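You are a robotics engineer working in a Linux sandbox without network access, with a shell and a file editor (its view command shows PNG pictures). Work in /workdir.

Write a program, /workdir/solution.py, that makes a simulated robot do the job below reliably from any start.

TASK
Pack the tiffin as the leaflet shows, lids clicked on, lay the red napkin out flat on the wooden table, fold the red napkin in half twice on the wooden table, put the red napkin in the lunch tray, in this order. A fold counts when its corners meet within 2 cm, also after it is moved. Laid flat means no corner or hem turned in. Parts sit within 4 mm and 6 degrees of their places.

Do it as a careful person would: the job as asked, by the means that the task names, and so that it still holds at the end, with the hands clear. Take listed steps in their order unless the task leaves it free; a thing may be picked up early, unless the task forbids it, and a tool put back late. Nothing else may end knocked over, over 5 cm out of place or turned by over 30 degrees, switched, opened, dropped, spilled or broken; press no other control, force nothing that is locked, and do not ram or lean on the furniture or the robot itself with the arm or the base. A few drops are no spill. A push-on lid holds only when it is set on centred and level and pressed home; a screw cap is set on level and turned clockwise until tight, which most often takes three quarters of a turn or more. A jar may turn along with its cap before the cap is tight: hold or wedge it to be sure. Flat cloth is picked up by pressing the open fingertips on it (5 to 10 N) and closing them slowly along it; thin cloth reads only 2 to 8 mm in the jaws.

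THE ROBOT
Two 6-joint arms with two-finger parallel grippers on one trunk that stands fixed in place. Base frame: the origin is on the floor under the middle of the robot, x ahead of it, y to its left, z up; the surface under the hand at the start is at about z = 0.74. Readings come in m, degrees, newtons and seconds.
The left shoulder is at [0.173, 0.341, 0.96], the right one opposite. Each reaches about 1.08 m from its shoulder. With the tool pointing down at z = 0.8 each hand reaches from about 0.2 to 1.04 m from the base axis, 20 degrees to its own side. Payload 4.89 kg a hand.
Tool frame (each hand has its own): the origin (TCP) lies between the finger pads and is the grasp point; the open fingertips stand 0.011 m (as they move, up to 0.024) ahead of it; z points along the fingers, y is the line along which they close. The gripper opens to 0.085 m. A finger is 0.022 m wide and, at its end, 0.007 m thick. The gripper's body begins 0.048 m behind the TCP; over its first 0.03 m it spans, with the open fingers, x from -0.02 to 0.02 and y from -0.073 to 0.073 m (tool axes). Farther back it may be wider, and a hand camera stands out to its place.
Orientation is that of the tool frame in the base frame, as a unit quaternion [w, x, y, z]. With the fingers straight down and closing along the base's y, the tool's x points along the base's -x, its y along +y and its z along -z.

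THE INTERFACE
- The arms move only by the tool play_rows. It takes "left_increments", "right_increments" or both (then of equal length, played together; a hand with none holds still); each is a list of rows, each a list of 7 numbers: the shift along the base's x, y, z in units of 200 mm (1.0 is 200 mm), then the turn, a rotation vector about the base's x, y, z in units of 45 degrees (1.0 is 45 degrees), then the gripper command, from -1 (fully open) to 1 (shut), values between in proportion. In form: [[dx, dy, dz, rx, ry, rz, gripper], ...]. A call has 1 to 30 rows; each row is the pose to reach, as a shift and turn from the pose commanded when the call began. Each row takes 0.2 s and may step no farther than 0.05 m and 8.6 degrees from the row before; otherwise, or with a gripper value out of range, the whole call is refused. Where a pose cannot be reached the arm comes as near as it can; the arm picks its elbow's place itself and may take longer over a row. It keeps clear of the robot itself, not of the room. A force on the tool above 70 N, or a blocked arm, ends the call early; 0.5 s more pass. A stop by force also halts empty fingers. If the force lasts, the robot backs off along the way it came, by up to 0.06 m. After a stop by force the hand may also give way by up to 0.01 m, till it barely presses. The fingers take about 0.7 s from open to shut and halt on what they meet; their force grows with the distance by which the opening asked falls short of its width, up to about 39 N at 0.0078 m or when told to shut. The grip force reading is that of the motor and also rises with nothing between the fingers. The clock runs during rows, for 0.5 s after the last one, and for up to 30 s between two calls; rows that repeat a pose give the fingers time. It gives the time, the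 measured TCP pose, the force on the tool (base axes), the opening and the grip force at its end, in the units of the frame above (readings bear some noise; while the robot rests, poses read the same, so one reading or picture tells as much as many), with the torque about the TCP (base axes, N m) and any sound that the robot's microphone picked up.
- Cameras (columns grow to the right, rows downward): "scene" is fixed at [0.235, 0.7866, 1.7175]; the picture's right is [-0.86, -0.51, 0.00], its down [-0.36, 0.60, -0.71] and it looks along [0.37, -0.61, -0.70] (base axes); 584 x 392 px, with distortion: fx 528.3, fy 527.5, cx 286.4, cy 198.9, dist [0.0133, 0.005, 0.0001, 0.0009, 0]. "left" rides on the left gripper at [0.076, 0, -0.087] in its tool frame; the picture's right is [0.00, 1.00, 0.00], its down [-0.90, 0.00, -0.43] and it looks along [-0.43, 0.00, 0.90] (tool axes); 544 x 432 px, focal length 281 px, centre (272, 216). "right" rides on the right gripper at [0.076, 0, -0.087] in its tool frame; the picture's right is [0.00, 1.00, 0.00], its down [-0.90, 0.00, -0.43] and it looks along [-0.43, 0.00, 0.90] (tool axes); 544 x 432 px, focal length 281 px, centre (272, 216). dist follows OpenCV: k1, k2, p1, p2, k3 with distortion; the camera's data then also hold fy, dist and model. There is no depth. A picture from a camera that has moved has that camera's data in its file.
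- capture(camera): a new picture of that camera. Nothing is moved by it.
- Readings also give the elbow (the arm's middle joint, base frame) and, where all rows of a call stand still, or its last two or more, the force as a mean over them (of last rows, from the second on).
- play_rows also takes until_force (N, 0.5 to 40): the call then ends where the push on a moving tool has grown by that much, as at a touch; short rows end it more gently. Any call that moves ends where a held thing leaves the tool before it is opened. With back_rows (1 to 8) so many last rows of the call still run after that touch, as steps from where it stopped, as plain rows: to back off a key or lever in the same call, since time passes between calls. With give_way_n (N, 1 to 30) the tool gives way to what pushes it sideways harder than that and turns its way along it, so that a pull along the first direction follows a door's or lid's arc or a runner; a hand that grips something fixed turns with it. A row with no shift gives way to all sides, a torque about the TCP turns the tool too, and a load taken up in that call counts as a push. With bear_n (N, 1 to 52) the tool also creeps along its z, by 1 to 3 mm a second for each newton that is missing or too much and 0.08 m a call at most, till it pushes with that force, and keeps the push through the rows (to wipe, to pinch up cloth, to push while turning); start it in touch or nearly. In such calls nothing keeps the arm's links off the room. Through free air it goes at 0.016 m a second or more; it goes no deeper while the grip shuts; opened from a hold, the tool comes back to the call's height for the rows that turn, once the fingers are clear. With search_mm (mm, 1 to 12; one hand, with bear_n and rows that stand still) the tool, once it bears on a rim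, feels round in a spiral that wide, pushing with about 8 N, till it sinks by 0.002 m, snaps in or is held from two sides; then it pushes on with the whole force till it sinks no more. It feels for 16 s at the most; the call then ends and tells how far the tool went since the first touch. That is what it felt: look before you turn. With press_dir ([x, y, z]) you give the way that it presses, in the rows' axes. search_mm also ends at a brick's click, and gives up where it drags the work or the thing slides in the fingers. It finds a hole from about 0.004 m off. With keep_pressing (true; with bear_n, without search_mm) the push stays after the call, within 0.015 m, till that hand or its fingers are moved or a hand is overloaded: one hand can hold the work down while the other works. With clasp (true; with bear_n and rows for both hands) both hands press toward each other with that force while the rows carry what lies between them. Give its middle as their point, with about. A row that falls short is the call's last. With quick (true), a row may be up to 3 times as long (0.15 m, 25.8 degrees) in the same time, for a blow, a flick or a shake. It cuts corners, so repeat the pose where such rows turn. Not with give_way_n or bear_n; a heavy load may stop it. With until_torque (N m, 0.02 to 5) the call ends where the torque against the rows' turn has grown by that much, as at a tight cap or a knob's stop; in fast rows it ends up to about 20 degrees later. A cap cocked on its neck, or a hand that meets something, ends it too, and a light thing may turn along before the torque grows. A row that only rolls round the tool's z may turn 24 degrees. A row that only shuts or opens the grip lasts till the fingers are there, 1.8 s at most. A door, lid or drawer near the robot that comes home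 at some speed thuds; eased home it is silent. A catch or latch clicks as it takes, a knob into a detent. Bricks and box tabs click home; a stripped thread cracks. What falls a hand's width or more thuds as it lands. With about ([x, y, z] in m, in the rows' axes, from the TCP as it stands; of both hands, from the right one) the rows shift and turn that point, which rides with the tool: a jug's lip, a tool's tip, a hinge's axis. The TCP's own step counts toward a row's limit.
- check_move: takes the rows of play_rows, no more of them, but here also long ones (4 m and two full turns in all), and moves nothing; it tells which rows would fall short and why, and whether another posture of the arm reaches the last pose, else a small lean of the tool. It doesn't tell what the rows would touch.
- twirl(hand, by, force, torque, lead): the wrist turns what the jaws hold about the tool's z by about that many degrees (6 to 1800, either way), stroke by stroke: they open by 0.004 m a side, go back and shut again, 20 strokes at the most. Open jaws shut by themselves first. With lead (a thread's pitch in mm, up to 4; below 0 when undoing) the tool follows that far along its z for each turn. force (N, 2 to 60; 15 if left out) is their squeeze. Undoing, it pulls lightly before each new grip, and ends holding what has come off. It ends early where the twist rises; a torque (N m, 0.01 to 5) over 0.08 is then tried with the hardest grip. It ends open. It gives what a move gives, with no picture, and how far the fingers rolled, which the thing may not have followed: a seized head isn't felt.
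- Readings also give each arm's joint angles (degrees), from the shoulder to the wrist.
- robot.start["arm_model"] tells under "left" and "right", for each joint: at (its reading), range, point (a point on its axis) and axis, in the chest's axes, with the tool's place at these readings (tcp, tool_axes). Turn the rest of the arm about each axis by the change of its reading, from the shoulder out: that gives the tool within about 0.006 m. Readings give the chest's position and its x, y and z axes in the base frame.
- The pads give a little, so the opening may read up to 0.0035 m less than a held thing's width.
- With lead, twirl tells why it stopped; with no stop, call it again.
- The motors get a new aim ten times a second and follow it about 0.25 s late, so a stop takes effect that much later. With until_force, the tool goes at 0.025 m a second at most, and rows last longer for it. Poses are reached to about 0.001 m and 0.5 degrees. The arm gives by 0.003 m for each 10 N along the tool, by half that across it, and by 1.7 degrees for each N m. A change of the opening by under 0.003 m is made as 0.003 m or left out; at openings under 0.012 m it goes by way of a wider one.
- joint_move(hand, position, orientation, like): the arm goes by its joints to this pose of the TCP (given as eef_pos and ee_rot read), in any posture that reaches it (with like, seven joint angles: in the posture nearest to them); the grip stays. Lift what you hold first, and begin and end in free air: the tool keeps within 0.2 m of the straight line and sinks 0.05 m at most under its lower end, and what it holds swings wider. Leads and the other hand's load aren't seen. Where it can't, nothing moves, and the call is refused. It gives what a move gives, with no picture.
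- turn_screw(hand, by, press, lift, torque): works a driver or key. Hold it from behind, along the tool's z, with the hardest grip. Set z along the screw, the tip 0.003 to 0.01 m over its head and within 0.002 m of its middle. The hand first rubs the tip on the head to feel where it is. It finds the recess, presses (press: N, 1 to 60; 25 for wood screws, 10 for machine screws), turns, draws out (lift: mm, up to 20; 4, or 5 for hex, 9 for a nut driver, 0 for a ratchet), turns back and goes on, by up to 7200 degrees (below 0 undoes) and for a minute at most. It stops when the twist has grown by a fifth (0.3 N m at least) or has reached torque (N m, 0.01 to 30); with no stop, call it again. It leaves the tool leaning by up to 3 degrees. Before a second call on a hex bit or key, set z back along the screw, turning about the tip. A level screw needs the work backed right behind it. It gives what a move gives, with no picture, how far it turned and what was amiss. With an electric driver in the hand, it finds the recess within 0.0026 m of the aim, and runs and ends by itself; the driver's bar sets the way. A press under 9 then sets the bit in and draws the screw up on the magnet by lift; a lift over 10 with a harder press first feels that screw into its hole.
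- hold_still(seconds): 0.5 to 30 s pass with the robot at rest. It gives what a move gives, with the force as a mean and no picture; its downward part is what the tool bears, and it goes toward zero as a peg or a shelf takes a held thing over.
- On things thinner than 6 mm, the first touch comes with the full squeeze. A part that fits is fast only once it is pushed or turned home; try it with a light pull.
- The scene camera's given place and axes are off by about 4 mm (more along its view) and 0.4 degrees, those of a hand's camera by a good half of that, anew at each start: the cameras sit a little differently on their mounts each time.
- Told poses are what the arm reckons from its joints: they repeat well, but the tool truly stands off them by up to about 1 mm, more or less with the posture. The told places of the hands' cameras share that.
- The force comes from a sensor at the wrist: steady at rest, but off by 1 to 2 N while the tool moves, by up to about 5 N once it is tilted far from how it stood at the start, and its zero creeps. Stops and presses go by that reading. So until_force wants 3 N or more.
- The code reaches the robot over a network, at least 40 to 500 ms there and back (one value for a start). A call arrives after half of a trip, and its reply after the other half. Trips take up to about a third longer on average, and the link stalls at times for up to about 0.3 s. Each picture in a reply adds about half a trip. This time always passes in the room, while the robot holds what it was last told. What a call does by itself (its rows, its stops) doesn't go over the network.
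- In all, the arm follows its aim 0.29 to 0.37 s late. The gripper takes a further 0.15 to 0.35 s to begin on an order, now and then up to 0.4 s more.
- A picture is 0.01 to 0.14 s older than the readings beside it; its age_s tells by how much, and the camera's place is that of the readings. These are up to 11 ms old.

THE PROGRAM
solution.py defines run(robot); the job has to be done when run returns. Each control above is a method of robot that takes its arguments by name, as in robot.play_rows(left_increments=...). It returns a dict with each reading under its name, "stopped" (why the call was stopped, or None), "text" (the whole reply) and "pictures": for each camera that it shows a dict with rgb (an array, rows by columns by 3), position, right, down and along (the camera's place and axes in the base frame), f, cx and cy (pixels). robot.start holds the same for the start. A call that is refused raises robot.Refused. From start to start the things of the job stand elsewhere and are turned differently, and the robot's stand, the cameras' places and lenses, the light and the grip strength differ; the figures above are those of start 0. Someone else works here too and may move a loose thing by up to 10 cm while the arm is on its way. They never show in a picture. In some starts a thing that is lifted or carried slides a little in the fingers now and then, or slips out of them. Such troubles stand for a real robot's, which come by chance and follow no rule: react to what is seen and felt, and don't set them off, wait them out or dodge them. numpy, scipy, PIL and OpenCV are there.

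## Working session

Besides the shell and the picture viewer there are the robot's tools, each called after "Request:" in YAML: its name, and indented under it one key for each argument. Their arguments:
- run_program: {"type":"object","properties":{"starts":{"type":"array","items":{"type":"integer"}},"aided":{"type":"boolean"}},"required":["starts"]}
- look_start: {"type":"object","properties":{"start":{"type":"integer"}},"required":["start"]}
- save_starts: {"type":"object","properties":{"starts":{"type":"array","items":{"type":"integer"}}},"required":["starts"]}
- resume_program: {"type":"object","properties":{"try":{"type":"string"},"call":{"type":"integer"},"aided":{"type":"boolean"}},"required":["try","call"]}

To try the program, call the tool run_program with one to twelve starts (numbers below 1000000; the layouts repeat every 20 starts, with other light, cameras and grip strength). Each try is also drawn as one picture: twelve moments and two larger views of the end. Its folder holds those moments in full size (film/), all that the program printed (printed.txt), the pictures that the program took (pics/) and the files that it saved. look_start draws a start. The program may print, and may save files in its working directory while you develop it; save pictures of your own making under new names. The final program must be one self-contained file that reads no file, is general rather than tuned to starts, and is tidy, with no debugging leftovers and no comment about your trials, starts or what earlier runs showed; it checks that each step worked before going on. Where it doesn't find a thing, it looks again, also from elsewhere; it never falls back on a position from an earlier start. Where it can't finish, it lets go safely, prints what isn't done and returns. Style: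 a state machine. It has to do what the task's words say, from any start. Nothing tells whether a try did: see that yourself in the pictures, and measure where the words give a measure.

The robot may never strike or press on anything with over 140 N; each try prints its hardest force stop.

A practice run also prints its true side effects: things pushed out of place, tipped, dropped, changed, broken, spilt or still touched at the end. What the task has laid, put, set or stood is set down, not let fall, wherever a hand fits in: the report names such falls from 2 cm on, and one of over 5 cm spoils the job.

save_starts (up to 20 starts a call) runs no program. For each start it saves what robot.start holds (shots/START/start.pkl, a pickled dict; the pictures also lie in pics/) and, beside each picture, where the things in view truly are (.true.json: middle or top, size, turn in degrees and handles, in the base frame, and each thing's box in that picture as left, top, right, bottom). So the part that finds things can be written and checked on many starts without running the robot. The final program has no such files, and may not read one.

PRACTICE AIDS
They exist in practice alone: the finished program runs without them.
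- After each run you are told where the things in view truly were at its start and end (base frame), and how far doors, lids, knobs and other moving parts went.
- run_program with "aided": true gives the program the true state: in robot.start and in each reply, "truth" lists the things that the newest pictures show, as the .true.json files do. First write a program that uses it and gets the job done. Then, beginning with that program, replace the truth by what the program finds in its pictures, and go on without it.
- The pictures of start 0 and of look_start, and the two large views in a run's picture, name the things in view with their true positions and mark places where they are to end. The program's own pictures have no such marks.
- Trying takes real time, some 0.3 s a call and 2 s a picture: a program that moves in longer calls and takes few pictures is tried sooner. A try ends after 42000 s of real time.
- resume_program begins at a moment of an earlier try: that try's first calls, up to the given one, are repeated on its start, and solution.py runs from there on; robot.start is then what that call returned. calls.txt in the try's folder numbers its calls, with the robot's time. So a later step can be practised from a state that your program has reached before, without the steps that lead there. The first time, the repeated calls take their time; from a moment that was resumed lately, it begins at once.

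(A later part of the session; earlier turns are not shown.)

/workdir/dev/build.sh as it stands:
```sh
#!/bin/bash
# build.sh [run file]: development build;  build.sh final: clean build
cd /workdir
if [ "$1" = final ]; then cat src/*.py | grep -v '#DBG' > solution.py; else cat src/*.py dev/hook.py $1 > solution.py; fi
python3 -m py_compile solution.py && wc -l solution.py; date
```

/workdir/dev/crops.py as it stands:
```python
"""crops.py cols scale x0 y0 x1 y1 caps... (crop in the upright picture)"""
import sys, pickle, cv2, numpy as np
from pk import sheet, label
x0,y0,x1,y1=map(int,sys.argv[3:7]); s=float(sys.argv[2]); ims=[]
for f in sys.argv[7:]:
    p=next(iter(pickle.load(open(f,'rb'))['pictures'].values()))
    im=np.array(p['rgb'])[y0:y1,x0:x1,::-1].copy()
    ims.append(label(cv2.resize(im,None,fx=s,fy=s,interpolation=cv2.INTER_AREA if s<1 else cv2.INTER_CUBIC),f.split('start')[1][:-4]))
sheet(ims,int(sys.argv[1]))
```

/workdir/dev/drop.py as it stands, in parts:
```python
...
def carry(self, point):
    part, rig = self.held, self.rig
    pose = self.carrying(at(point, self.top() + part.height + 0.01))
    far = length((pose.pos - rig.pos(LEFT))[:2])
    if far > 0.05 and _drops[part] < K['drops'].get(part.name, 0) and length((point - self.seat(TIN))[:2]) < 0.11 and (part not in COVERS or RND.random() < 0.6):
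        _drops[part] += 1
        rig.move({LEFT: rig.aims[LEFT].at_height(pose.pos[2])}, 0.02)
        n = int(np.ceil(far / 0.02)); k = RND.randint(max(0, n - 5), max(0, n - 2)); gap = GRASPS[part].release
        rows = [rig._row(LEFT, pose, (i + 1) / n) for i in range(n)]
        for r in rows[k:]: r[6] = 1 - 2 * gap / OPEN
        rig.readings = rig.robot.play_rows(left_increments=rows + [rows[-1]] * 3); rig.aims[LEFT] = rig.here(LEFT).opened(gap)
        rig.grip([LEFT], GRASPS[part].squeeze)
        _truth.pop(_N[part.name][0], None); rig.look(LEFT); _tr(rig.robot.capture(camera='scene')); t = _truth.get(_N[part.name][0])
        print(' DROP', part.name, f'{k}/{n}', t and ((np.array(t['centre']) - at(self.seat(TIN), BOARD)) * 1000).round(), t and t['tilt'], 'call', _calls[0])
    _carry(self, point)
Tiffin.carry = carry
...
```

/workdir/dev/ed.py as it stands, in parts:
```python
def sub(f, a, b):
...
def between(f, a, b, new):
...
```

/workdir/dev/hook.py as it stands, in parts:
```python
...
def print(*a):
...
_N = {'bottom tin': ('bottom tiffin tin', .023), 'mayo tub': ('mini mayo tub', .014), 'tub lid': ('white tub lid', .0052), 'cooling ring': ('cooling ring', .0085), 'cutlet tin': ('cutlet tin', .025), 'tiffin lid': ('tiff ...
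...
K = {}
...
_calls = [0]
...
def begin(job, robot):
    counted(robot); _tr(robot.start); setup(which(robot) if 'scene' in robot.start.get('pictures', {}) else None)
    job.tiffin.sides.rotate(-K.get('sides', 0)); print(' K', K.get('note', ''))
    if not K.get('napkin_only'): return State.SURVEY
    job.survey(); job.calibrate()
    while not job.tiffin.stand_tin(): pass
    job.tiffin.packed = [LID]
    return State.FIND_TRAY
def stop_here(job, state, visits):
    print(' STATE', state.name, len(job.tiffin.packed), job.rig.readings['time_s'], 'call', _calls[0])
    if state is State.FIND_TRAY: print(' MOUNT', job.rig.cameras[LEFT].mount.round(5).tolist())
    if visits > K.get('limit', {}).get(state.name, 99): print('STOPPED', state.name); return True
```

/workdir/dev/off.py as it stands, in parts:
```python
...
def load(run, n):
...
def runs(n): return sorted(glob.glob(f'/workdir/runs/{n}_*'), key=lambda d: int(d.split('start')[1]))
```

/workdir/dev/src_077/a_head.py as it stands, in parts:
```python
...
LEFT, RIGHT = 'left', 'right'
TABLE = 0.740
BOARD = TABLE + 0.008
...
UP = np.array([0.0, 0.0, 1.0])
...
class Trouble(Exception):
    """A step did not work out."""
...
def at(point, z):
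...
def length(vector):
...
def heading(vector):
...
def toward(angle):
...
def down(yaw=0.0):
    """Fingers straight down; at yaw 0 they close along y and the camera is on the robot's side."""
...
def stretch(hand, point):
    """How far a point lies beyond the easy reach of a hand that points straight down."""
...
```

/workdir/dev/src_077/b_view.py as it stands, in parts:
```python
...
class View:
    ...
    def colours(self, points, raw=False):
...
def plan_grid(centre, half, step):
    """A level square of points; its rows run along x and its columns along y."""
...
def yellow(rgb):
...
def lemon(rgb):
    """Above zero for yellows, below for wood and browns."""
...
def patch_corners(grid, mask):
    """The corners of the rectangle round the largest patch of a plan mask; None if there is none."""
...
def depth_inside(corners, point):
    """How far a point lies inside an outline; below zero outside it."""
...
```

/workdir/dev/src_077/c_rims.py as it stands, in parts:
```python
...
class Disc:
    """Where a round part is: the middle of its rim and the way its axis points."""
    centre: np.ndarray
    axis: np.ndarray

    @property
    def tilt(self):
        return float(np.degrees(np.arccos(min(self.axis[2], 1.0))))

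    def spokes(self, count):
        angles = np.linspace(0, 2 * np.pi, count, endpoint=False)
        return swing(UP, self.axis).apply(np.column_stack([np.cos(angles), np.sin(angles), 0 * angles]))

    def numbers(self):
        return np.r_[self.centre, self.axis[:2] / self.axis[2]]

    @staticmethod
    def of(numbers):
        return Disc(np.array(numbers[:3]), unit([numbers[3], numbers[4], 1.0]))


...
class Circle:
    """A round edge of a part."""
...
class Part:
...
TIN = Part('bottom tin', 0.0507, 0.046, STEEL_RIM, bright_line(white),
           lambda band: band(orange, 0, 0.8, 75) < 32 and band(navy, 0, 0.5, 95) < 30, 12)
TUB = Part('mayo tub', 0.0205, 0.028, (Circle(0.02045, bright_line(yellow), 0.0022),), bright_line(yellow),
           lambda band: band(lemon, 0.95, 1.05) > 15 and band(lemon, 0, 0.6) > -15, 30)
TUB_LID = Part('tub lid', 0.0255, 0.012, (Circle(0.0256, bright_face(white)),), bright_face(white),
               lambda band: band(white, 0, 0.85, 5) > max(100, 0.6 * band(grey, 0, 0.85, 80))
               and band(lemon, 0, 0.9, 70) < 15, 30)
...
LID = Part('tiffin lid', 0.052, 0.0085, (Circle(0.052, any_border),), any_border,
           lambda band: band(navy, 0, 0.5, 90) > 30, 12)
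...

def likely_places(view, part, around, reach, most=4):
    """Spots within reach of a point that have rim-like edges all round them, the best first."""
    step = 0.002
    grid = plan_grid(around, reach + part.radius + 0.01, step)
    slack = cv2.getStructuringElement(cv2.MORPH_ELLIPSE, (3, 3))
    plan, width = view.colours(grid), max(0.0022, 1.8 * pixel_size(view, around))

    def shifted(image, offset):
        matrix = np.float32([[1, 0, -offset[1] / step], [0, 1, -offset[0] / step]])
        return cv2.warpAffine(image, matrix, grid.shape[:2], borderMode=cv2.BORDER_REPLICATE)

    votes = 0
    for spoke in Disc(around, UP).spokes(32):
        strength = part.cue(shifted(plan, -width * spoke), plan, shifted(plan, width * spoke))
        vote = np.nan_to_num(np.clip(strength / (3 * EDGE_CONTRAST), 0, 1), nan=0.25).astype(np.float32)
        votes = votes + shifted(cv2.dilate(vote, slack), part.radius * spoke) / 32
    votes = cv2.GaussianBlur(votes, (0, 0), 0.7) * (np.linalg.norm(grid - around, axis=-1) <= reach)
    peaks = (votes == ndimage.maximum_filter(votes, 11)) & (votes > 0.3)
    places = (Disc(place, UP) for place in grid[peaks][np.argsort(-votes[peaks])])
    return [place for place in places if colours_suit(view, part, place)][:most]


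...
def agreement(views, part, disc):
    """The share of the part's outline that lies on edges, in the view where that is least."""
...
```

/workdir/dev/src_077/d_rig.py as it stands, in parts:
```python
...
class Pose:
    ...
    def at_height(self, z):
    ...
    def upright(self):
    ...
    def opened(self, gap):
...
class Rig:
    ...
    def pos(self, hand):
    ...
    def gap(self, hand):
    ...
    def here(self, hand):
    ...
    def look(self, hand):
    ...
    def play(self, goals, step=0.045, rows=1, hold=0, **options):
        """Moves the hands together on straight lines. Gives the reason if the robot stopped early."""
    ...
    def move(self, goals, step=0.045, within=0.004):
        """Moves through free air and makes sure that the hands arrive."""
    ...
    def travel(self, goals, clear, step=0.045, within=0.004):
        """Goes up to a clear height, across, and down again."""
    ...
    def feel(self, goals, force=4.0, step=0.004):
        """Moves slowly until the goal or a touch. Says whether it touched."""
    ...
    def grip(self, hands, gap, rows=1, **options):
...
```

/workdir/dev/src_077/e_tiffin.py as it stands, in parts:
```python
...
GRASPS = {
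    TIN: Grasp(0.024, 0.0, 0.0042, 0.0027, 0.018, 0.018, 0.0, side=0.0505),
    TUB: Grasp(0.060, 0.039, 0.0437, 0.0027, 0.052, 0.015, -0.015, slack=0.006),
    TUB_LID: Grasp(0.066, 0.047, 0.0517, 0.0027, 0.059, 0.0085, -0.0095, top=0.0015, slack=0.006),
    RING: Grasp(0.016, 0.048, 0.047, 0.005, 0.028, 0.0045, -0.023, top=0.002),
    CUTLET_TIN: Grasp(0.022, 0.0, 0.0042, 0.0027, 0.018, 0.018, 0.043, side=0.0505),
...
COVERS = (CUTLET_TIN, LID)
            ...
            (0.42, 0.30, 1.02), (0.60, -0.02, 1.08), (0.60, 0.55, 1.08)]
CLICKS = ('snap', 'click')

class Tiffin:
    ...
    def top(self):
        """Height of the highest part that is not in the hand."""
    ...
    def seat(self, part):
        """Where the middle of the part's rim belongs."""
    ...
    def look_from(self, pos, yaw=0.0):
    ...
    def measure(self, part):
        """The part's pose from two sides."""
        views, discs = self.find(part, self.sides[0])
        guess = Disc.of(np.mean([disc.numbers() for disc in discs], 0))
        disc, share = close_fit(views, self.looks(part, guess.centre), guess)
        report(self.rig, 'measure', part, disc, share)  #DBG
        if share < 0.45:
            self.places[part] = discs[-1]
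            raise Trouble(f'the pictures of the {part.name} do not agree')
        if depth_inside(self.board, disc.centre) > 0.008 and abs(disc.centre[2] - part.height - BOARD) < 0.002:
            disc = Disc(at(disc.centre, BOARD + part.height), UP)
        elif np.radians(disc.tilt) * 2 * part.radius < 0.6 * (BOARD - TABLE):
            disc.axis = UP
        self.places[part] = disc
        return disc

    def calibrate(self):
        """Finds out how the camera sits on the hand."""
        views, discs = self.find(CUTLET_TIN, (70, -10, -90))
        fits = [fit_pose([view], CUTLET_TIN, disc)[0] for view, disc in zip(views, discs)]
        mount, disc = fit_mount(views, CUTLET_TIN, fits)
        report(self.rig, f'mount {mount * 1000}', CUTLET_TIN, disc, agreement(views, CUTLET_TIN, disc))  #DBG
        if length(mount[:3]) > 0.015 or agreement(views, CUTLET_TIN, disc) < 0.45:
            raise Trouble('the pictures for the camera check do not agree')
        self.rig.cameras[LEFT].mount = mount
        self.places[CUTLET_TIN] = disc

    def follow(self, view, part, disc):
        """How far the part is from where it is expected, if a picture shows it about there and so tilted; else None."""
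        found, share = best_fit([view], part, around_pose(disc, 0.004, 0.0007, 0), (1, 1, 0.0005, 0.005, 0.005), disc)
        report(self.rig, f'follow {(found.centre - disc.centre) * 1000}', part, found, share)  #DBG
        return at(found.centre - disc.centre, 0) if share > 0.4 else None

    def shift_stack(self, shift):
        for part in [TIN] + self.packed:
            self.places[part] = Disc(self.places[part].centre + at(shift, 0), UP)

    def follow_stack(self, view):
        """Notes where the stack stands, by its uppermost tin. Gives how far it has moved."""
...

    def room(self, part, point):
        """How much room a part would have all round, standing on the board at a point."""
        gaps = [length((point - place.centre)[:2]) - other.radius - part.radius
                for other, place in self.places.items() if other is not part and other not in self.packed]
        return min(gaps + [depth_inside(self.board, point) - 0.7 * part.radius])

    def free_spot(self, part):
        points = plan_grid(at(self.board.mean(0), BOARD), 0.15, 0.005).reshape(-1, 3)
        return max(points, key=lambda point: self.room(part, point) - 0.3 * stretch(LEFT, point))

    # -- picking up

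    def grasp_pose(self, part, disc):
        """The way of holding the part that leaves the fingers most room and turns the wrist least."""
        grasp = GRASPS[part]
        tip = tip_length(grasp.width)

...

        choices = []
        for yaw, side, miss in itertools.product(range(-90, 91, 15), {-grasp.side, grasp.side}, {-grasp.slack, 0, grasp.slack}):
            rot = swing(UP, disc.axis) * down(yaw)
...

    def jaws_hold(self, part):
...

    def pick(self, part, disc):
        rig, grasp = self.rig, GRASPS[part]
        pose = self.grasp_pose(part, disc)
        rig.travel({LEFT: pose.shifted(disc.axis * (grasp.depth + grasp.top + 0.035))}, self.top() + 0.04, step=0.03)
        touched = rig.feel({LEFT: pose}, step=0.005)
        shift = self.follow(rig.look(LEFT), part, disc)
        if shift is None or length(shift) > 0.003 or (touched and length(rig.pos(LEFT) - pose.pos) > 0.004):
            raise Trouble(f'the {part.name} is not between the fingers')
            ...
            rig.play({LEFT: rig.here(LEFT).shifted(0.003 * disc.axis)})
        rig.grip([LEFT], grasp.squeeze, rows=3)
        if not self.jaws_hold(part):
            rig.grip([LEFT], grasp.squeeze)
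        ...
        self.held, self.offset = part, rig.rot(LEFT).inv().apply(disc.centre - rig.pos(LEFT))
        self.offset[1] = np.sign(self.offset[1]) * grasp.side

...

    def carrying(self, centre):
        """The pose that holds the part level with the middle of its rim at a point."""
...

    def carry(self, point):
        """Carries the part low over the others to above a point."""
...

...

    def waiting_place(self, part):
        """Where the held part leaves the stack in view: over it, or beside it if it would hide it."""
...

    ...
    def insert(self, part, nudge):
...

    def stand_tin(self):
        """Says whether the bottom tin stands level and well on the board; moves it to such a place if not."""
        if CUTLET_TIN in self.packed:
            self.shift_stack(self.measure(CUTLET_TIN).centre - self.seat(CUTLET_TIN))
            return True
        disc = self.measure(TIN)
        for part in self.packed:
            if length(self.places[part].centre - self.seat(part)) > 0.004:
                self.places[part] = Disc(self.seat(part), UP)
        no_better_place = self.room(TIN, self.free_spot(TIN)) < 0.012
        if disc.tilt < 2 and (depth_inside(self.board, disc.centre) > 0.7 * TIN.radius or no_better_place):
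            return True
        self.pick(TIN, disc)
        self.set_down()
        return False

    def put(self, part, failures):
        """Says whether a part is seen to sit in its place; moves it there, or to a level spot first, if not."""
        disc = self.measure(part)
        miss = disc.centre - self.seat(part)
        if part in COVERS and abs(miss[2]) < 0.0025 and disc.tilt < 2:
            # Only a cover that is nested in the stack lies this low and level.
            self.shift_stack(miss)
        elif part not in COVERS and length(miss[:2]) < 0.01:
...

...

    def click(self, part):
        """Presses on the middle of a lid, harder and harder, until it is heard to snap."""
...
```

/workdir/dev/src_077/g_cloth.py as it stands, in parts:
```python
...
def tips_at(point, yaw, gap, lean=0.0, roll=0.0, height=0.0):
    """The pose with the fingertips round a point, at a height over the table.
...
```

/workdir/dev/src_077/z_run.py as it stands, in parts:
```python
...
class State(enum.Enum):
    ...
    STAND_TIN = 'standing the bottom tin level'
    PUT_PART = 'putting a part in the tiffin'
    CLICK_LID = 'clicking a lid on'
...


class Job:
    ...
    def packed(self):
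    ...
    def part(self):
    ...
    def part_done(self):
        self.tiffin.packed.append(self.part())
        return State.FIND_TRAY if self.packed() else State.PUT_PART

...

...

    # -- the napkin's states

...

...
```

View /workdir/v/a.png

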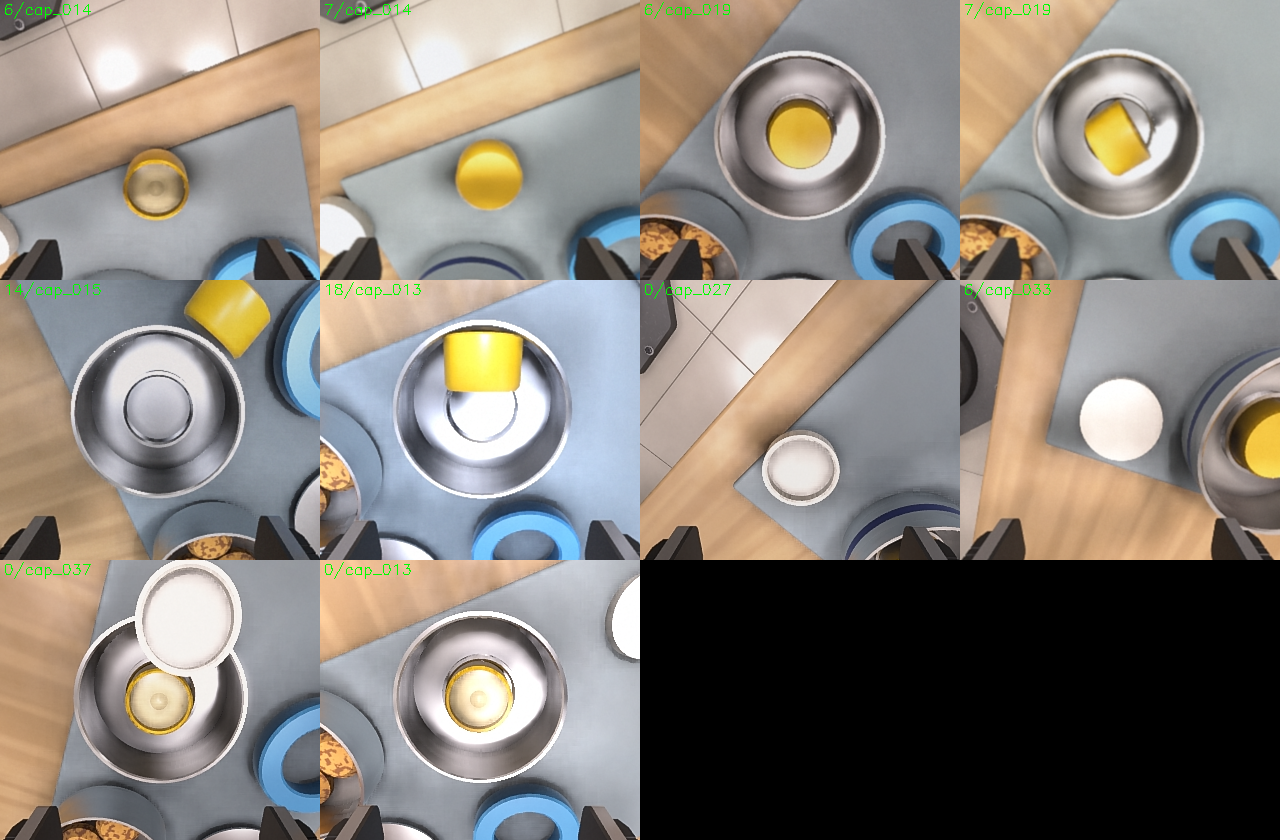

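```bash
cd /workdir/dev && cat > t1.py <<'E'
from off import *
rows=[]
for r in ['063','069','072','075','076']:
  for run in runs(r):
    L=[l for l in open(run+'/log.txt') if not l.startswith('      t=')]
    n=0; out=[]
    for l in L:
        m=re.match(r'  pic (\d+)',l)
        if m: n=int(m[1])
        m=re.match(r'  measure (mayo tub|tub lid|cutlet tin) \[([^\]]*)\] tilt ([\d.]+).*truetilt (\d+)',l)
        if m:
            c=np.array(m[2].split(),float)/1000; tt=int(m[4])
            if 4<tt<170: continue
            d=Disc(c,UP)
            for k in (n-1,n):
                v=load(run,k)
                if m[1]=='mayo tub':
                    col=v.colours(c+0.0205*np.sqrt(np.linspace(0,0.3,6))[:,None,None]*d.spokes(24))
                    rim=v.colours(c+np.array([0.0205])[:,None,None]*d.spokes(24))
                    rows.append(('tub',tt>90,np.nanmedian(col[...,2]/col[...,0]),np.nanmedian(rim[...,2]/rim[...,0]),np.nanmedian(lemon(rim)/rim[...,0]),run[-12:],k))
                elif m[1]=='tub lid':
                    P=Part('x',0,0,(Circle(0.0228,any_border),),None,None,0)
                    rows.append(('lid',tt>90,agreement([v],P,d),0,0,run[-12:],k))
                else:
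                    col=v.colours(c-0.01*UP+0.05*np.sqrt(np.linspace(0,0.7,12))[:,None,None]*d.spokes(48))
                    rows.append(('cut',False,np.nanpercentile(np.where(col[...,2]<0.5*col[...,0],lemon(col)/col[...,0],-1),90),0,0,run[-12:],k))
for kind in ('tub','lid','cut'):
  for f in (False,True):
    R=sorted([r for r in rows if r[0]==kind and r[1]==f],key=lambda r:r[2])
    if not R: continue
    print(kind,f,len(R),[ [round(float(x),2) for x in np.nanpercentile([r[i] for r in R],[0,5,50,95,100])] for i in (2,3,4)])
    print('   ',[(round(float(r[2]),2),)+r[5:] for r in R[:3]+R[-3:]])
E
time python3 t1.py 2>&1 | grep -v Warn
```

```text
tub False 250 [[0.68, 0.74, 0.92, 1.0, 1.07], [0.24, 0.27, 0.32, 0.41, 0.47], [0.17, 0.23, 0.31, 0.53, 0.59]]
    [(0.68, '/075_start52', 12), (0.69, '/075_start56', 11), (0.69, '/075_start85', 11), (1.04, 's/076_start7', 9), (1.04, '/063_start28', 11), (1.07, 's/076_start7', 8)]
tub True 28 [[0.17, 0.18, 0.41, 0.69, 0.8], [0.23, 0.27, 0.34, 0.56, 0.66], [0.13, 0.18, 0.27, 0.32, 0.33]]
    [(0.17, '/075_start52', 48), (0.18, 's/076_start6', 23), (0.19, '/075_start52', 45), (0.67, '/076_start11', 24), (0.7, '/075_start52', 30), (0.8, 's/076_start7', 15)]
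lid False 276 [[0.0, 0.0, 0.02, 0.13, 0.18], [0.0, 0.0, 0.0, 0.0, 0.0], [0.0, 0.0, 0.0, 0.0, 0.0]]
    [(0.0, 's/063_start9', 19), (0.0, '/063_start10', 28), (0.0, '/063_start16', 19), (0.18, '/063_start10', 27), (0.18, '/063_start31', 25), (0.18, '/072_start43', 24)]
lid True 26 [[0.17, 0.19, 0.3, 0.57, 0.58], [0.0, 0.0, 0.0, 0.0, 0.0], [0.0, 0.0, 0.0, 0.0, 0.0]]
    [(0.17, 's/076_start0', 45), (0.18, 's/076_start0', 50), (0.22, 's/076_start0', 33), (0.57, 's/076_start1', 40), (0.57, 's/076_start2', 28), (0.58, 's/076_start1', 39)]
cut False 228 [[-0.14, -0.13, -0.1, -0.07, 0.03], [0.0, 0.0, 0.0, 0.0, 0.0], [0.0, 0.0, 0.0, 0.0, 0.0]]
    [(-0.14, '/069_start21', 32), (-0.14, '/063_start28', 45), (-0.13, '/063_start39', 35), (0.0, '/063_start24', 45), (0.02, '/063_start16', 40), (0.03, '/075_start85', 39)]
real	0m9.583s
user	0m7.082s
sys	0m1.652s
```

```bash
cd /workdir/dev && R=../runs/076_start; python3 crops.py 5 1.5 192 90 352 260 ${R}7/cap_015.pkl ../runs/075_start52/cap_030.pkl ../runs/075_start52/cap_029.pkl ${R}11/cap_024.pkl ../runs/075_start52/cap_012.pkl ${R}0/cap_033.pkl ${R}0/cap_032.pkl ${R}0/cap_045.pkl ${R}1/cap_040.pkl ../runs/063_start10/cap_027.pkl
```

```text
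(no output)
```

View /workdir/v/a.png

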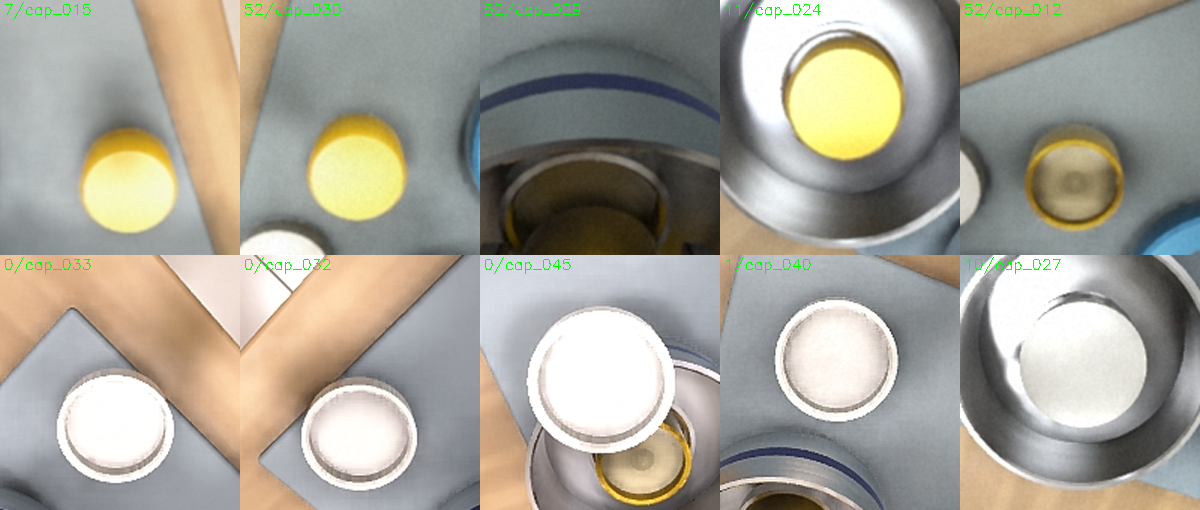

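```bash
cd /workdir/dev && cat > t1.py <<'E'
from off import *
rows=[]
def hollow(v,part,d,lo,hi):
    radii=part.radius*np.linspace(lo,hi,8)
    col=v.colours(d.centre+radii[:,None,None]*d.spokes(24))
    e=np.abs(col[2:]-col[:-2]).max((0,2))
    return np.nanmedian(e)
for r in ['063','069','072','075','076']:
  for run in runs(r):
    L=[l for l in open(run+'/log.txt') if not l.startswith('      t=')]
    n=0; out=[]
    for l in L:
        m=re.match(r'  pic (\d+)',l)
        if m: n=int(m[1])
        m=re.match(r'  measure (mayo tub|tub lid) \[([^\]]*)\] tilt ([\d.]+).*truetilt (\d+)',l)
        if m:
            c=np.array(m[2].split(),float)/1000; tt=int(m[4])
            if 4<tt<170: continue
            d=Disc(c,UP); part=TUB if m[1]=='mayo tub' else TUB_LID
            V=[load(run,k) for k in (n-1,n)]
            rows.append((m[1],tt>90,*[np.mean([hollow(v,part,d,*r) for v in V]) for r in ((0.65,0.93),(0.6,0.9),(0.7,0.95))],run[-12:],n))
for kind in ('mayo tub','tub lid'):
  for f in (False,True):
    R=sorted([r for r in rows if r[0]==kind and r[1]==f],key=lambda r:r[2])
    if not R: continue
    print(kind,f,len(R),[ [round(float(x),1) for x in np.nanpercentile([r[i] for r in R],[0,5,50,95,100])] for i in (2,3,4)])
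    print('   ',[(round(float(r[2]),2),)+r[5:] for r in R[:3]+R[-3:]])
E
time python3 t1.py 2>&1 | grep -v Warn
```

```text
mayo tub False 125 [[45.6, 52.1, 63.9, 78.2, 82.5], [33.2, 38.2, 50.3, 66.1, 72.9], [45.8, 56.5, 68.3, 84.4, 89.1]]
    [(45.58, '/075_start52', 13), (46.32, '/075_start54', 9), (49.62, 's/076_start6', 15), (82.2, '/072_start46', 9), (82.22, '/075_start58', 9), (82.5, '/063_start37', 9)]
mayo tub True 14 [[4.6, 5.1, 7.3, 9.9, 12.1], [4.1, 4.5, 6.5, 8.6, 9.2], [6.4, 6.5, 10.2, 13.3, 13.6]]
    [(4.63, '/069_start10', 20), (5.3, '/076_start11', 29), (5.34, '/075_start52', 49), (8.6, '/075_start52', 31), (8.74, '/075_start52', 45), (12.06, '/076_start11', 25)]
tub lid False 138 [[0.4, 0.6, 2.1, 4.3, 5.2], [0.4, 0.6, 2.0, 4.3, 4.9], [0.5, 0.7, 2.2, 5.1, 6.0]]
    [(0.44, '/063_start16', 20), (0.51, '/063_start37', 22), (0.53, '/063_start32', 21), (4.72, '/075_start52', 57), (4.97, '/069_start15', 31), (5.24, '/063_start31', 25)]
tub lid True 13 [[16.4, 18.0, 54.6, 70.0, 73.2], [15.5, 16.6, 42.7, 51.8, 58.3], [21.8, 22.4, 52.9, 67.3, 68.0]]
    [(16.41, 's/076_start0', 46), (19.11, 's/076_start0', 41), (23.54, 's/076_start0', 51), (65.04, 's/076_start2', 109), (67.83, 's/076_start2', 28), (73.22, 's/076_start1', 40)]
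real	0m5.365s
user	0m4.803s
sys	0m0.711s
```

```bash
cd /workdir/dev && cat ed.py && cat > e1.py <<'E'
from ed import *
sub('c_rims', '''    centre: np.ndarray
    axis: np.ndarray

    @property
    def tilt''', '''    centre: np.ndarray
    axis: np.ndarray
    fallen: int = 0     # the quarter turns by which it has fallen over; centre and axis then tell where to grip it
    lie: float = None   # the heading along which it lies on its side

    @property
    def tilt''')
sub('c_rims', '''def likely_places(''', '''def looks_hollow(views, part, disc):
    """Whether the part shows the inner edge of a wall, as it does with its open side up."""
    points = disc.centre + part.radius * np.linspace(0.7, 0.95, 8)[:, None, None] * disc.spokes(24)
    colours = np.hstack([view.colours(points) for view in views])
    return np.nanmedian(np.abs(colours[2:] - colours[:-2]).max((0, 2))) > 20


def tub_corners(view, around, reach):
    """The corners of the rectangle round the tub's yellow, however it lies; None if there is none near a point."""
    grid = plan_grid(around, reach, 0.001)
    colours = view.colours(grid)
    corners = patch_corners(grid, (lemon(colours) > 0.08 * colours[..., 0]) & (yellow(colours) > 50))
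    return corners if corners is not None and depth_inside(corners, corners.mean(0)) > 0.01 else None


def likely_places(''')
sub('e_tiffin', '''            disc.axis = UP
        self.places[part] = disc
        return disc
''', '''            disc.axis = UP
        if part in (TUB, TUB_LID) and looks_hollow(views, part, disc) != (part is TUB):
            disc.fallen = 2
        self.places[part] = disc
        return disc

    def tub_lies_on_side(self):
        """Whether the tub, seen from straight above, is oblong instead of round."""
        middle = at(self.board.mean(0), BOARD + TUB.radius)
        corners = tub_corners(self.look_from(at(self.seat(TIN) + [0.04, 0, 0], 1.05)), middle, 0.25)
        if corners is not None:
            middle = at(corners.mean(0), middle[2])
            view = self.look_from(at(middle + [0.076, 0, 0], self.top() + 0.06))
            corners = tub_corners(view, middle, 0.05)
        if corners is None:
            return False
        along, across = sorted([corners[1] - corners[0], corners[2] - corners[1]], key=length)
        centre = view.origin + (at(corners.mean(0), middle[2]) - view.origin) * GRASPS[TUB].width / length(across)
        print('  oblong', round(length(along) * 1000, 1), round(length(across) * 1000, 1), centre * 1000, heading(along), _truth.get('mini mayo tub'))  #DBG
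        if length(along) > 0.82 * length(across):
            return False
        self.places[TUB] = Disc(at(centre, max(centre[2] + 0.006, TABLE + TUB.height)), UP, 1, (heading(along) + 90) % 180 - 90)
        return True
''')
between('e_tiffin', '    def room(self, part, point):', '    # -- picking up', '''    def clearance(self, part, point):
        """How far a point is from the other parts."""
        return min(length((point - place.centre)[:2]) - other.radius
                   for other, place in self.places.items() if other is not part and other not in self.packed)

    def room(self, part, point):
        """How much room a part would have all round, standing on the board at a point."""
        return min(self.clearance(part, point) - part.radius, depth_inside(self.board, point) - 0.7 * part.radius)

    def free_spot(self, part, rolling=False):
        """The roomiest spot of the board; to roll the part over there, the leaning hand needs room too."""
        def merit(point):
            for_hand = self.clearance(part, point + 0.08 * toward(ROLL_YAW)) - 0.06 if rolling else np.inf
            return min(self.room(part, point), for_hand) - 0.3 * stretch(LEFT, point)

        return max(plan_grid(at(self.board.mean(0), BOARD), 0.15, 0.005).reshape(-1, 3), key=merit)

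''')
sub('e_tiffin', '''        choices = []
        for yaw, side, miss in itertools.product(range(-90, 91, 15), {''', '''        choices, yaws = [], range(-90, 91, 15) if disc.lie is None else [disc.lie]
        for yaw, side, miss in itertools.product(yaws, {''')
sub('e_tiffin', '''    def pick(self, part, disc):
        rig, grasp = self.rig, GRASPS[part]
''', '''    def close_on(self, part):
        for rows in (3, 1):
            self.rig.grip([LEFT], GRASPS[part].squeeze, rows)
            if self.jaws_hold(part):
                self.held = part
                return
        self.rig.grip([LEFT], GRASPS[part].entry)
        raise Trouble(f'the jaws did not close on the {part.name}')

    def pick(self, part):
        rig, grasp, disc = self.rig, GRASPS[part], self.places[part]
''')
sub('e_tiffin', "        shift = self.follow(rig.look(LEFT), part, disc)\n        if shift is None or", "        shift = 0 * UP if disc.fallen else self.follow(rig.look(LEFT), part, disc)\n        if shift is None or")
between('e_tiffin', '        rig.grip([LEFT], grasp.squeeze, rows=3)\n', '        self.offset[1] = np.sign', '''        self.close_on(part)
        self.offset = rig.rot(LEFT).inv().apply(disc.centre - rig.pos(LEFT))
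''')
between('e_tiffin', '    def carrying(self, centre):', '    def waiting_place', '''    def carrying(self, centre, rot=None):
        """The pose that holds the part level with the middle of its rim at a point."""
        aim = self.rig.aims[LEFT].upright()
        rot = aim.rot if rot is None else rot
        return Pose(centre - rot.apply(self.offset), rot, aim.gap)

    def carry(self, point, rot=None):
        """Carries the part low over the others to above a point."""
        part = self.held
        pose = self.carrying(at(point, self.top() + part.height + 0.01), rot)
        self.rig.travel({LEFT: pose}, pose.pos[2], step=0.02, within=0.0015)
        if not self.jaws_hold(part):
            self.held = None
            raise Trouble(f'the {part.name} slipped out of the fingers')

    def let_go(self):
        rig, grasp = self.rig, GRASPS[self.held]
        rig.grip([LEFT], grasp.release, rows=3)
        self.held = None
        away = rig.rot(LEFT).apply([0, 0, -(grasp.depth + grasp.top + 0.025)])
        rig.play({LEFT: rig.here(LEFT).shifted(away)}, step=0.008)

    def stand_on(self, point, rot=None):
        """Lowers the held part onto a point of the board."""
        self.carry(point, rot)
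        self.rig.feel({LEFT: self.carrying(at(point, TABLE + self.held.height - 0.004))})
        self.places[self.held] = Disc(at(point, BOARD + self.held.height), UP)

    def set_down(self):
        self.stand_on(self.free_spot(self.held))
        self.let_go()

''')
sub('e_tiffin', 'self.pick(TIN, disc)', 'self.pick(TIN)')
between('e_tiffin', '    def put(self, part, failures):', '    def click(', '''    def turn_upright(self, part):
        """Rolls a fallen part over on a free spot, by a quarter turn with each new grip."""
        rig, grasp, point = self.rig, GRASPS[part], self.free_spot(part, rolling=True)
        middles = [part.height / 2, part.radius][-self.places[part].fallen:]

        def leaning(lean, height, gap=grasp.squeeze):
            return {LEFT: tips_at(point, ROLL_YAW, grasp.width, lean, height=BOARD - TABLE + height).opened(gap)}

        self.pick(part)
        self.carry(point, down(ROLL_YAW / 2))
        self.stand_on(point, down(ROLL_YAW))
        for middle in middles:
            self.held = None
            rig.grip([LEFT], grasp.release, rows=3)
            rig.move(leaning(20, max(0.001, middle - 0.012), grasp.release), step=0.005)
            self.close_on(part)
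            peek2(self, 'regrip', part)  #DBG
            for lean in (20, -70):
                rig.move(leaning(lean, 0.03), step=0.01)
            rig.feel(leaning(-70, 0.0))
            peek2(self, 'rolled', part)  #DBG
        self.let_go()
        rig.move({LEFT: rig.here(LEFT).upright().at_height(self.top() + 0.06)})
        peek2(self, 'left', part)  #DBG

    def seated(self, part):
        """Whether a part that has just been measured sits in its place."""
        disc = self.places[part]
        miss = disc.centre - self.seat(part)
        if part in COVERS and abs(miss[2]) < 0.0025 and disc.tilt < 2:
            # Only a cover that is nested in the stack lies this low and level.
            self.shift_stack(miss)
        elif part not in COVERS and length(miss[:2]) < 0.01:
            self.follow_stack(self.rig.look(LEFT))
        miss = disc.centre - self.seat(part)
        return length(miss[:2]) < 0.004 and abs(miss[2]) < 0.0035 and disc.tilt < 6

    def put(self, part, failures):
        """Moves a part to its seat, or to a level spot first; after repeated failures it aims a little to one side."""
        self.pick(part)
        self.rig.sounds = ''
        if self.places[part].tilt > 2:
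            self.set_down()
        else:
            self.insert(part, 0.0013 * toward(137 * failures) * (failures > 2))

''')
sub('e_tiffin', "CLICKS = (", "ROLL_YAW = 105  # the way in which the wrist leans to roll a part over: to the left, off the board\nCLICKS = (")
sub('z_run', "    PUT_PART = ", "    FIND_PART = 'looking at a part'\n    TURN_UPRIGHT = 'turning a fallen part upright'\n    PUT_PART = ")
sub('z_run', "if self.packed() else State.PUT_PART", "if self.packed() else State.FIND_PART")
between('z_run', '    def stand_tin(self):', "    # -- the napkin's states", '''    def stand_tin(self):
        return State.FIND_PART if self.tiffin.stand_tin() else State.STAND_TIN

    def find_part(self):
        tiffin, part = self.tiffin, self.part()
        if (part is TUB and self.failures[part] and tiffin.tub_lies_on_side()) or tiffin.measure(part).fallen:
            return State.TURN_UPRIGHT
        if not tiffin.seated(part):
            return State.PUT_PART
        return State.CLICK_LID if part in (TUB_LID, LID) else self.part_done()

    def turn_upright(self):
        self.tiffin.turn_upright(self.part())
        return State.FIND_PART

    def put_part(self):
        self.tiffin.put(self.part(), self.failures[self.part()])
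        return State.FIND_PART

    def click_lid(self):
        return self.part_done() if self.tiffin.click(self.part()) else State.PUT_PART

''')
E
python3 e1.py; cat >> hook.py <<'E'
def peek2(t, tag, part):
    if not K.get('peek2'): return
    t.rig.look(LEFT); x = _truth.get(_N[part.name][0])
    print(' PEEK', tag, x and (x['centre'], x['tilt']), 'gap', t.rig.gap(LEFT), 'pic', _n[0], 'call', _calls[0], t.rig.readings['left_joint angles'])
E
sed -i 's/def carry(self, point):/def carry(self, point, rot=None):/; s/_carry(self, point)/_carry(self, point, rot)/; s/if far > 0.05 and _drops/if rot is None and far > 0.05 and _drops/' drop.py
cat > x.py <<'E'
def setup(i):
    K.update(peek2=1, limit=dict(FIND_TRAY=0, TURN_UPRIGHT=3, STAND_TIN=4), until=2)
E
python3 - <<'E'
s=open('/workdir/dev/hook.py').read()
s=s.replace("    if visits > K.get('limit'","    if len(job.tiffin.packed) >= K.get('until', 99): print('REACHED'); return True\n    if visits > K.get('limit'")
open('/workdir/dev/hook.py','w').write(s)
E
cd .. && dev/build.sh dev/x.py && diff <(cat dev/src_077/e_tiffin.py) src/e_tiffin.py | grep -c '^[<>]'; grep -n "def room\|def carrying\|def waiting_place\|def click\|# -- picking" src/e_tiffin.py
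```

```text
def sub(f, a, b):
    f = '/workdir/src/' + f + '.py' if '/' not in f else f
    s = open(f).read(); assert s.count(a) == 1, (f, a, s.count(a)); open(f, 'w').write(s.replace(a, b))
def between(f, a, b, new):
    f = '/workdir/src/' + f + '.py' if '/' not in f else f
    s = open(f).read(); i = s.index(a); j = s.index(b, i); open(f, 'w').write(s[:i] + new + s[j:])
1872 solution.py
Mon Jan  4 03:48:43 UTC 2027
139
207:    def room(self, part, point):
219:    # -- picking up
226:        def room(pose):
292:    def carrying(self, centre, rot=None):
324:    def waiting_place(self, part):
428:    def click(self, part):
```

```bash
cd /workdir && python3 - <<'E'
s=open('/workdir/dev/hook.py').read()
s=s.replace("    if not K.get('napkin_only'): return State.SURVEY","    if K.get('seed'):\n        job.tiffin.places[TUB] = Disc(np.array([0.55, 0.3, BOARD + 0.028]), UP); job.failures[TUB] = 1\n    if not K.get('napkin_only'): return State.SURVEY")
open('/workdir/dev/hook.py','w').write(s)
E
sed -i 's/peek2=1,/peek2=1, seed=1,/' dev/x.py && dev/build.sh dev/x.py; cat dev/last.sh dev/s.sh
```

```text
1874 solution.py
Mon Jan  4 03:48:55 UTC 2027
#!/bin/bash
cd /workdir; d=$(ls -d runs/* | tail -1); python3 dev/mont.py v/a.png $(ls $d/pics/*.png | tail -$1) -c ${2:-3} -s ${3:-0.8}
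#!/bin/bash
# summary of last run's logs
cd /workdir; n=$(ls runs | tail -1 | cut -d_ -f1); for d in $(ls -dv runs/${2:-$n}_*); do echo "== $d"; grep -E "${1:-SEEN|PEEK|^[^ ]}" $d/log.txt; done
```

Request:
resume_program:
  try: "076_start7"
  call: 30
  aided: true

```text
start 7: the program ran to its end; ended at 265 s after 126 calls; force stops 0; side effects: none; picture: runs/078_start7/film.png
truly, at the start (base frame, m): bottom tiffin tin middle [0.623, 0.177, 0.771], turned -90.0 degrees; mini mayo tub middle [0.519, 0.22, 0.762], turned -166.0 degrees; cooling ring middle [0.628, 0.309, 0.758], turned -90.0 degrees; cutlet tin middle [0.761, 0.177, 0.773], turned -90.0 degrees; white tub lid middle [0.524, 0.099, 0.751], turned 71.0 degrees; tiffin lid middle [0.761, 0.307, 0.765], turned -90.0 degrees; red napkin middle [0.684, -0.093, 0.754], its own corners [[0.851, -0.009, 0.741], [0.844, -0.188, 0.744], [0.519, -0.178, 0.741], [0.523, -0.013, 0.742]], 40% lying open; wooden table top [0.843, -0.095, 0.74], turned -90.0 degrees; lunch tray top [0.619, -0.427, 0.744], turned -92.0 degrees; tiffin board middle [0.653, 0.241, 0.744], turned -90.0 degrees; lunch tray middle [0.619, -0.427, 0.749], turned -92.0 degrees
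truly, at the end (base frame, m): bottom tiffin tin middle [0.624, 0.176, 0.771], turned -90.0 degrees; mini mayo tub middle [0.624, 0.176, 0.766], turned -18.0 degrees; cooling ring middle [0.628, 0.309, 0.758], turned -90.0 degrees; cutlet tin middle [0.761, 0.177, 0.773], turned -90.0 degrees; white tub lid middle [0.624, 0.176, 0.779], turned 71.0 degrees; tiffin lid middle [0.761, 0.307, 0.765], turned -90.0 degrees; red napkin middle [0.684, -0.093, 0.754], its own corners [[0.851, -0.009, 0.741], [0.844, -0.188, 0.744], [0.519, -0.178, 0.741], [0.523, -0.013, 0.742]], 40% lying open; wooden table top [0.843, -0.095, 0.74], turned -90.0 degrees; lunch tray top [0.619, -0.427, 0.744], turned -92.0 degrees; tiffin board middle [0.653, 0.241, 0.744], turned -90.0 degrees; lunch tray middle [0.619, -0.427, 0.749], turned -92.0 degrees; tiffin leaflet middle [1.031, 0.025, 0.873], turned -90.0 degrees
REACHED
```

```bash
cd /workdir && sed -n '/STATE FIND_PART/,/STATE PUT_PART/p' runs/078_start7/log.txt | head -60 | cut -c1-200
```

```text
 STATE FIND_PART 0 81.2 call 15
      t=83.7 l p=[0.6632, 0.1766, 1.0507] e=[-0.1  0.   0.7] F=[0.9, 0.2, 0.2] g=0.0852/0.0    
  pic 8 left
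      t=85.6 l p=[0.6018, 0.2283, 0.8581] e=[0.5 0.1 0.1] F=[0.0, 0.0, 0.4] g=0.0852/0.2    
  pic 9 left
  oblong 36.7 44.5 [517.  232.3 771.8] -82.874879813806 {'name': 'mini mayo tub', 'centre': [0.517, 0.229, 0.762], 'size': [0.044, 0.044, 0.028], 'yaw': -61.0, 'tilt': 180, 'foot_top_z': [0.748, 0.776
      t=88.3 l p=[0.5504, 0.2998, 0.856] e=[ 0.4 -0.2  0. ] F=[0.7, -0.8, 0.4] g=0.0852/0.1    
  pic 10 left
      t=91.0 l p=[0.5102, 0.2998, 1.0201] e=[ 0.2 -0.2  0.1] F=[0.3, 0.0, 0.2] g=0.0852/0.0    
  pic 11 left
      t=93.8 l p=[0.5165, 0.2303, 0.8536] e=[0.3 0.5 0.3] F=[0.3, 0.1, 0.5] g=0.0852/0.1    
  pic 12 left
      t=97.0 l p=[0.5163, 0.23, 0.8533] e=[ 0.1  0.2 -0. ] F=[0.2, -0.6, 0.0] g=0.0852/0.1    
  pic 13 left
  measure mayo tub [516.6 228.6 772.6] tilt 0.6 share 0.87 ERR [-0.2 -0.4 -3.4] truetilt 180
 STATE TURN_UPRIGHT 0 97.0 call 27
      t=98.9 l p=[0.5168, 0.2282, 0.8301] e=[ 0.2 -0.4  0.3] F=[1.2, -0.1, 0.5] g=0.06/0.0    
      t=101.9 l p=[0.5169, 0.228, 0.7799] e=[ 0.3 -0.6  0.1] F=[1.0, 0.1, 0.3] g=0.06/0.1 {'until_force': 4.0}   
      t=104.0 l p=[0.5169, 0.2281, 0.78] e=[ 0.3 -0.5  0.2] F=[0.9, 0.1, 0.2] g=0.0435/18.3    
      t=105.6 l p=[0.5164, 0.2283, 0.8431] e=[-0.2 -0.3 -0.3] F=[0.8, -0.7, -0.9] g=0.0435/18.3    
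      t=107.8 l p=[0.5308, 0.2896, 0.843] e=[-0.2  0.2 -0.4] F=[0.9, -0.9, -0.2] g=0.0435/17.4    
      t=110.0 l p=[0.5308, 0.2896, 0.8433] e=[ 0.1  0.1 -0.1] F=[0.7, -0.9, -1.1] g=0.0435/17.8    
      t=114.4 l p=[0.5308, 0.2894, 0.7799] e=[ 0.1 -0.1  8.5] F=[0.8, -0.8, 0.9] g=0.0435/18.5 {'until_force': 4.0}   row 19 (left hand): the force on the tool changed by as much as was asked; 
      t=116.5 l p=[0.5307, 0.2894, 0.7798] e=[-0.1  0.  -0.1] F=[0.3, -0.7, 0.8] g=0.0528/0.1    
      t=117.9 l p=[0.5326, 0.2817, 0.7761] e=[-0.1 -0.2  0.5] F=[1.0, 0.5, 1.9] g=0.0528/0.1    
      t=119.8 l p=[0.5328, 0.2817, 0.7761] e=[ 0.1 -0.2  0.5] F=[0.9, 0.2, 1.6] g=0.0435/17.6    
  pic 14 left
 PEEK regrip ([0.53, 0.29, 0.762], 180) gap 0.0435 pic 14 call 38 [9.4, 27.4, 0.0, 117.1, 136.2, 108.0, 115.8]
      t=121.4 l p=[0.5324, 0.2817, 0.8035] e=[-0.3 -0.2 -0.1] F=[0.5, 0.0, 0.3] g=0.0435/17.8    
      t=125.3 l p=[0.5253, 0.3088, 0.7962] e=[-0.1 -0.5 -0.7] F=[-2.4, 3.3, -4.0] g=0.0435/17.4    
      t=127.3 l p=[0.5254, 0.3087, 0.7777] e=[ 0.  -0.6 10.8] F=[-2.9, 3.0, -3.7] g=0.0435/17.0 {'until_force': 4.0}   row 7 (left hand): the force on the tool changed by as much as was asked;  
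  pic 15 left
 PEEK rolled ([0.529, 0.295, 0.77], 90) gap 0.0435 pic 15 call 42 [-33.6, 34.7, 0.0, 133.4, 127.0, 26.9, 45.8]
      t=130.6 l p=[0.5255, 0.3088, 0.7779] e=[0.1 0.1 0.2] F=[-2.8, 3.1, -3.2] g=0.0519/0.1    
      t=133.6 l p=[0.5328, 0.282, 0.7832] e=[0.1 0.1 1.1] F=[0.5, 0.0, 1.6] g=0.0519/0.1    
      t=135.3 l p=[0.5328, 0.2821, 0.7833] e=[0.1 0.2 1.2] F=[0.7, 0.5, 1.5] g=0.0432/18.1    
  pic 16 left
 PEEK regrip ([0.529, 0.296, 0.77], 90) gap 0.0432 pic 16 call 46 [9.4, 26.6, 0.0, 116.8, 134.9, 108.2, 115.7]
      t=136.8 l p=[0.5324, 0.2823, 0.8041] e=[-0.3  0.4  0.5] F=[0.8, -0.1, 0.8] g=0.0432/17.5    
      t=140.0 l p=[0.5258, 0.3101, 0.7981] e=[0.4 0.8 1.2] F=[-3.1, 3.2, -3.9] g=0.0432/17.9    
      t=142.2 l p=[0.5256, 0.3101, 0.7758] e=[0.2 0.8 8.9] F=[-3.2, 2.3, -1.9] g=0.0432/17.4 {'until_force': 4.0}   row 8 (left hand): the force on the tool changed by as much as was asked;  
  pic 17 left
 PEEK rolled ([0.529, 0.297, 0.762], 0) gap 0.0432 pic 17 call 50 [-33.7, 35.0, 0.0, 133.1, 126.7, 27.1, 45.0]
      t=144.6 l p=[0.5256, 0.3101, 0.7758] e=[0. 0. 0.] F=[-3.1, 2.7, -3.3] g=0.0519/0.1    
      t=146.4 l p=[0.5153, 0.3465, 0.7896] e=[-0.5  0.1  0.1] F=[-2.9, 3.4, -3.6] g=0.0519/0.1    
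      t=148.9 l p=[0.5151, 0.3467, 0.8576] e=[-0.2  0.2 -0.4] F=[-0.2, -0.6, -0.9] g=0.0519/0.0    
  pic 18 left
 PEEK left ([0.529, 0.297, 0.762], 0) gap 0.0519 pic 18 call 54 [-7.9, 9.0, 0.0, 126.6, 135.5, 89.8, 97.2]
 STATE FIND_PART 0 148.9 call 54
      t=152.4 l p=[0.663, 0.1767, 1.0499] e=[-0.3  0.1 -0.1] F=[-0.3, -0.1, -0.1] g=0.0852/0.1    
  pic 19 left
      t=154.6 l p=[0.6058, 0.2969, 0.8579] e=[-0.5 -0.8 -0.1] F=[0.7, -0.3, 0.1] g=0.0852/0.1    
  pic 20 left
  oblong 44.0 45.0 [529.3 297.2 773.6] 0.0 {'name': 'mini mayo tub', 'centre': [0.529, 0.297, 0.762], 'size': [0.044, 0.044, 0.028], 'yaw': -18.0, 'tilt': 0, 'foot_top_z': [0.748, 0.776]}
      t=157.2 l p=[0.5305, 0.2887, 0.8562] e=[-0.3 -0.5  0.2] F=[0.8, 0.4, 0.2] g=0.0852/0.1    
  pic 21 left
      t=160.5 l p=[0.5306, 0.2888, 0.8562] e=[-0.2 -0.4  0.2] F=[0.9, 0.3, -0.9] g=0.0852/0.1    
  pic 22 left
  measure mayo tub [529.  297.1 774. ] tilt 0.6 share 1.00 ERR [ 0.2  0.  -2. ] truetilt 0
 STATE PUT_PART 0 160.5 call 62
```

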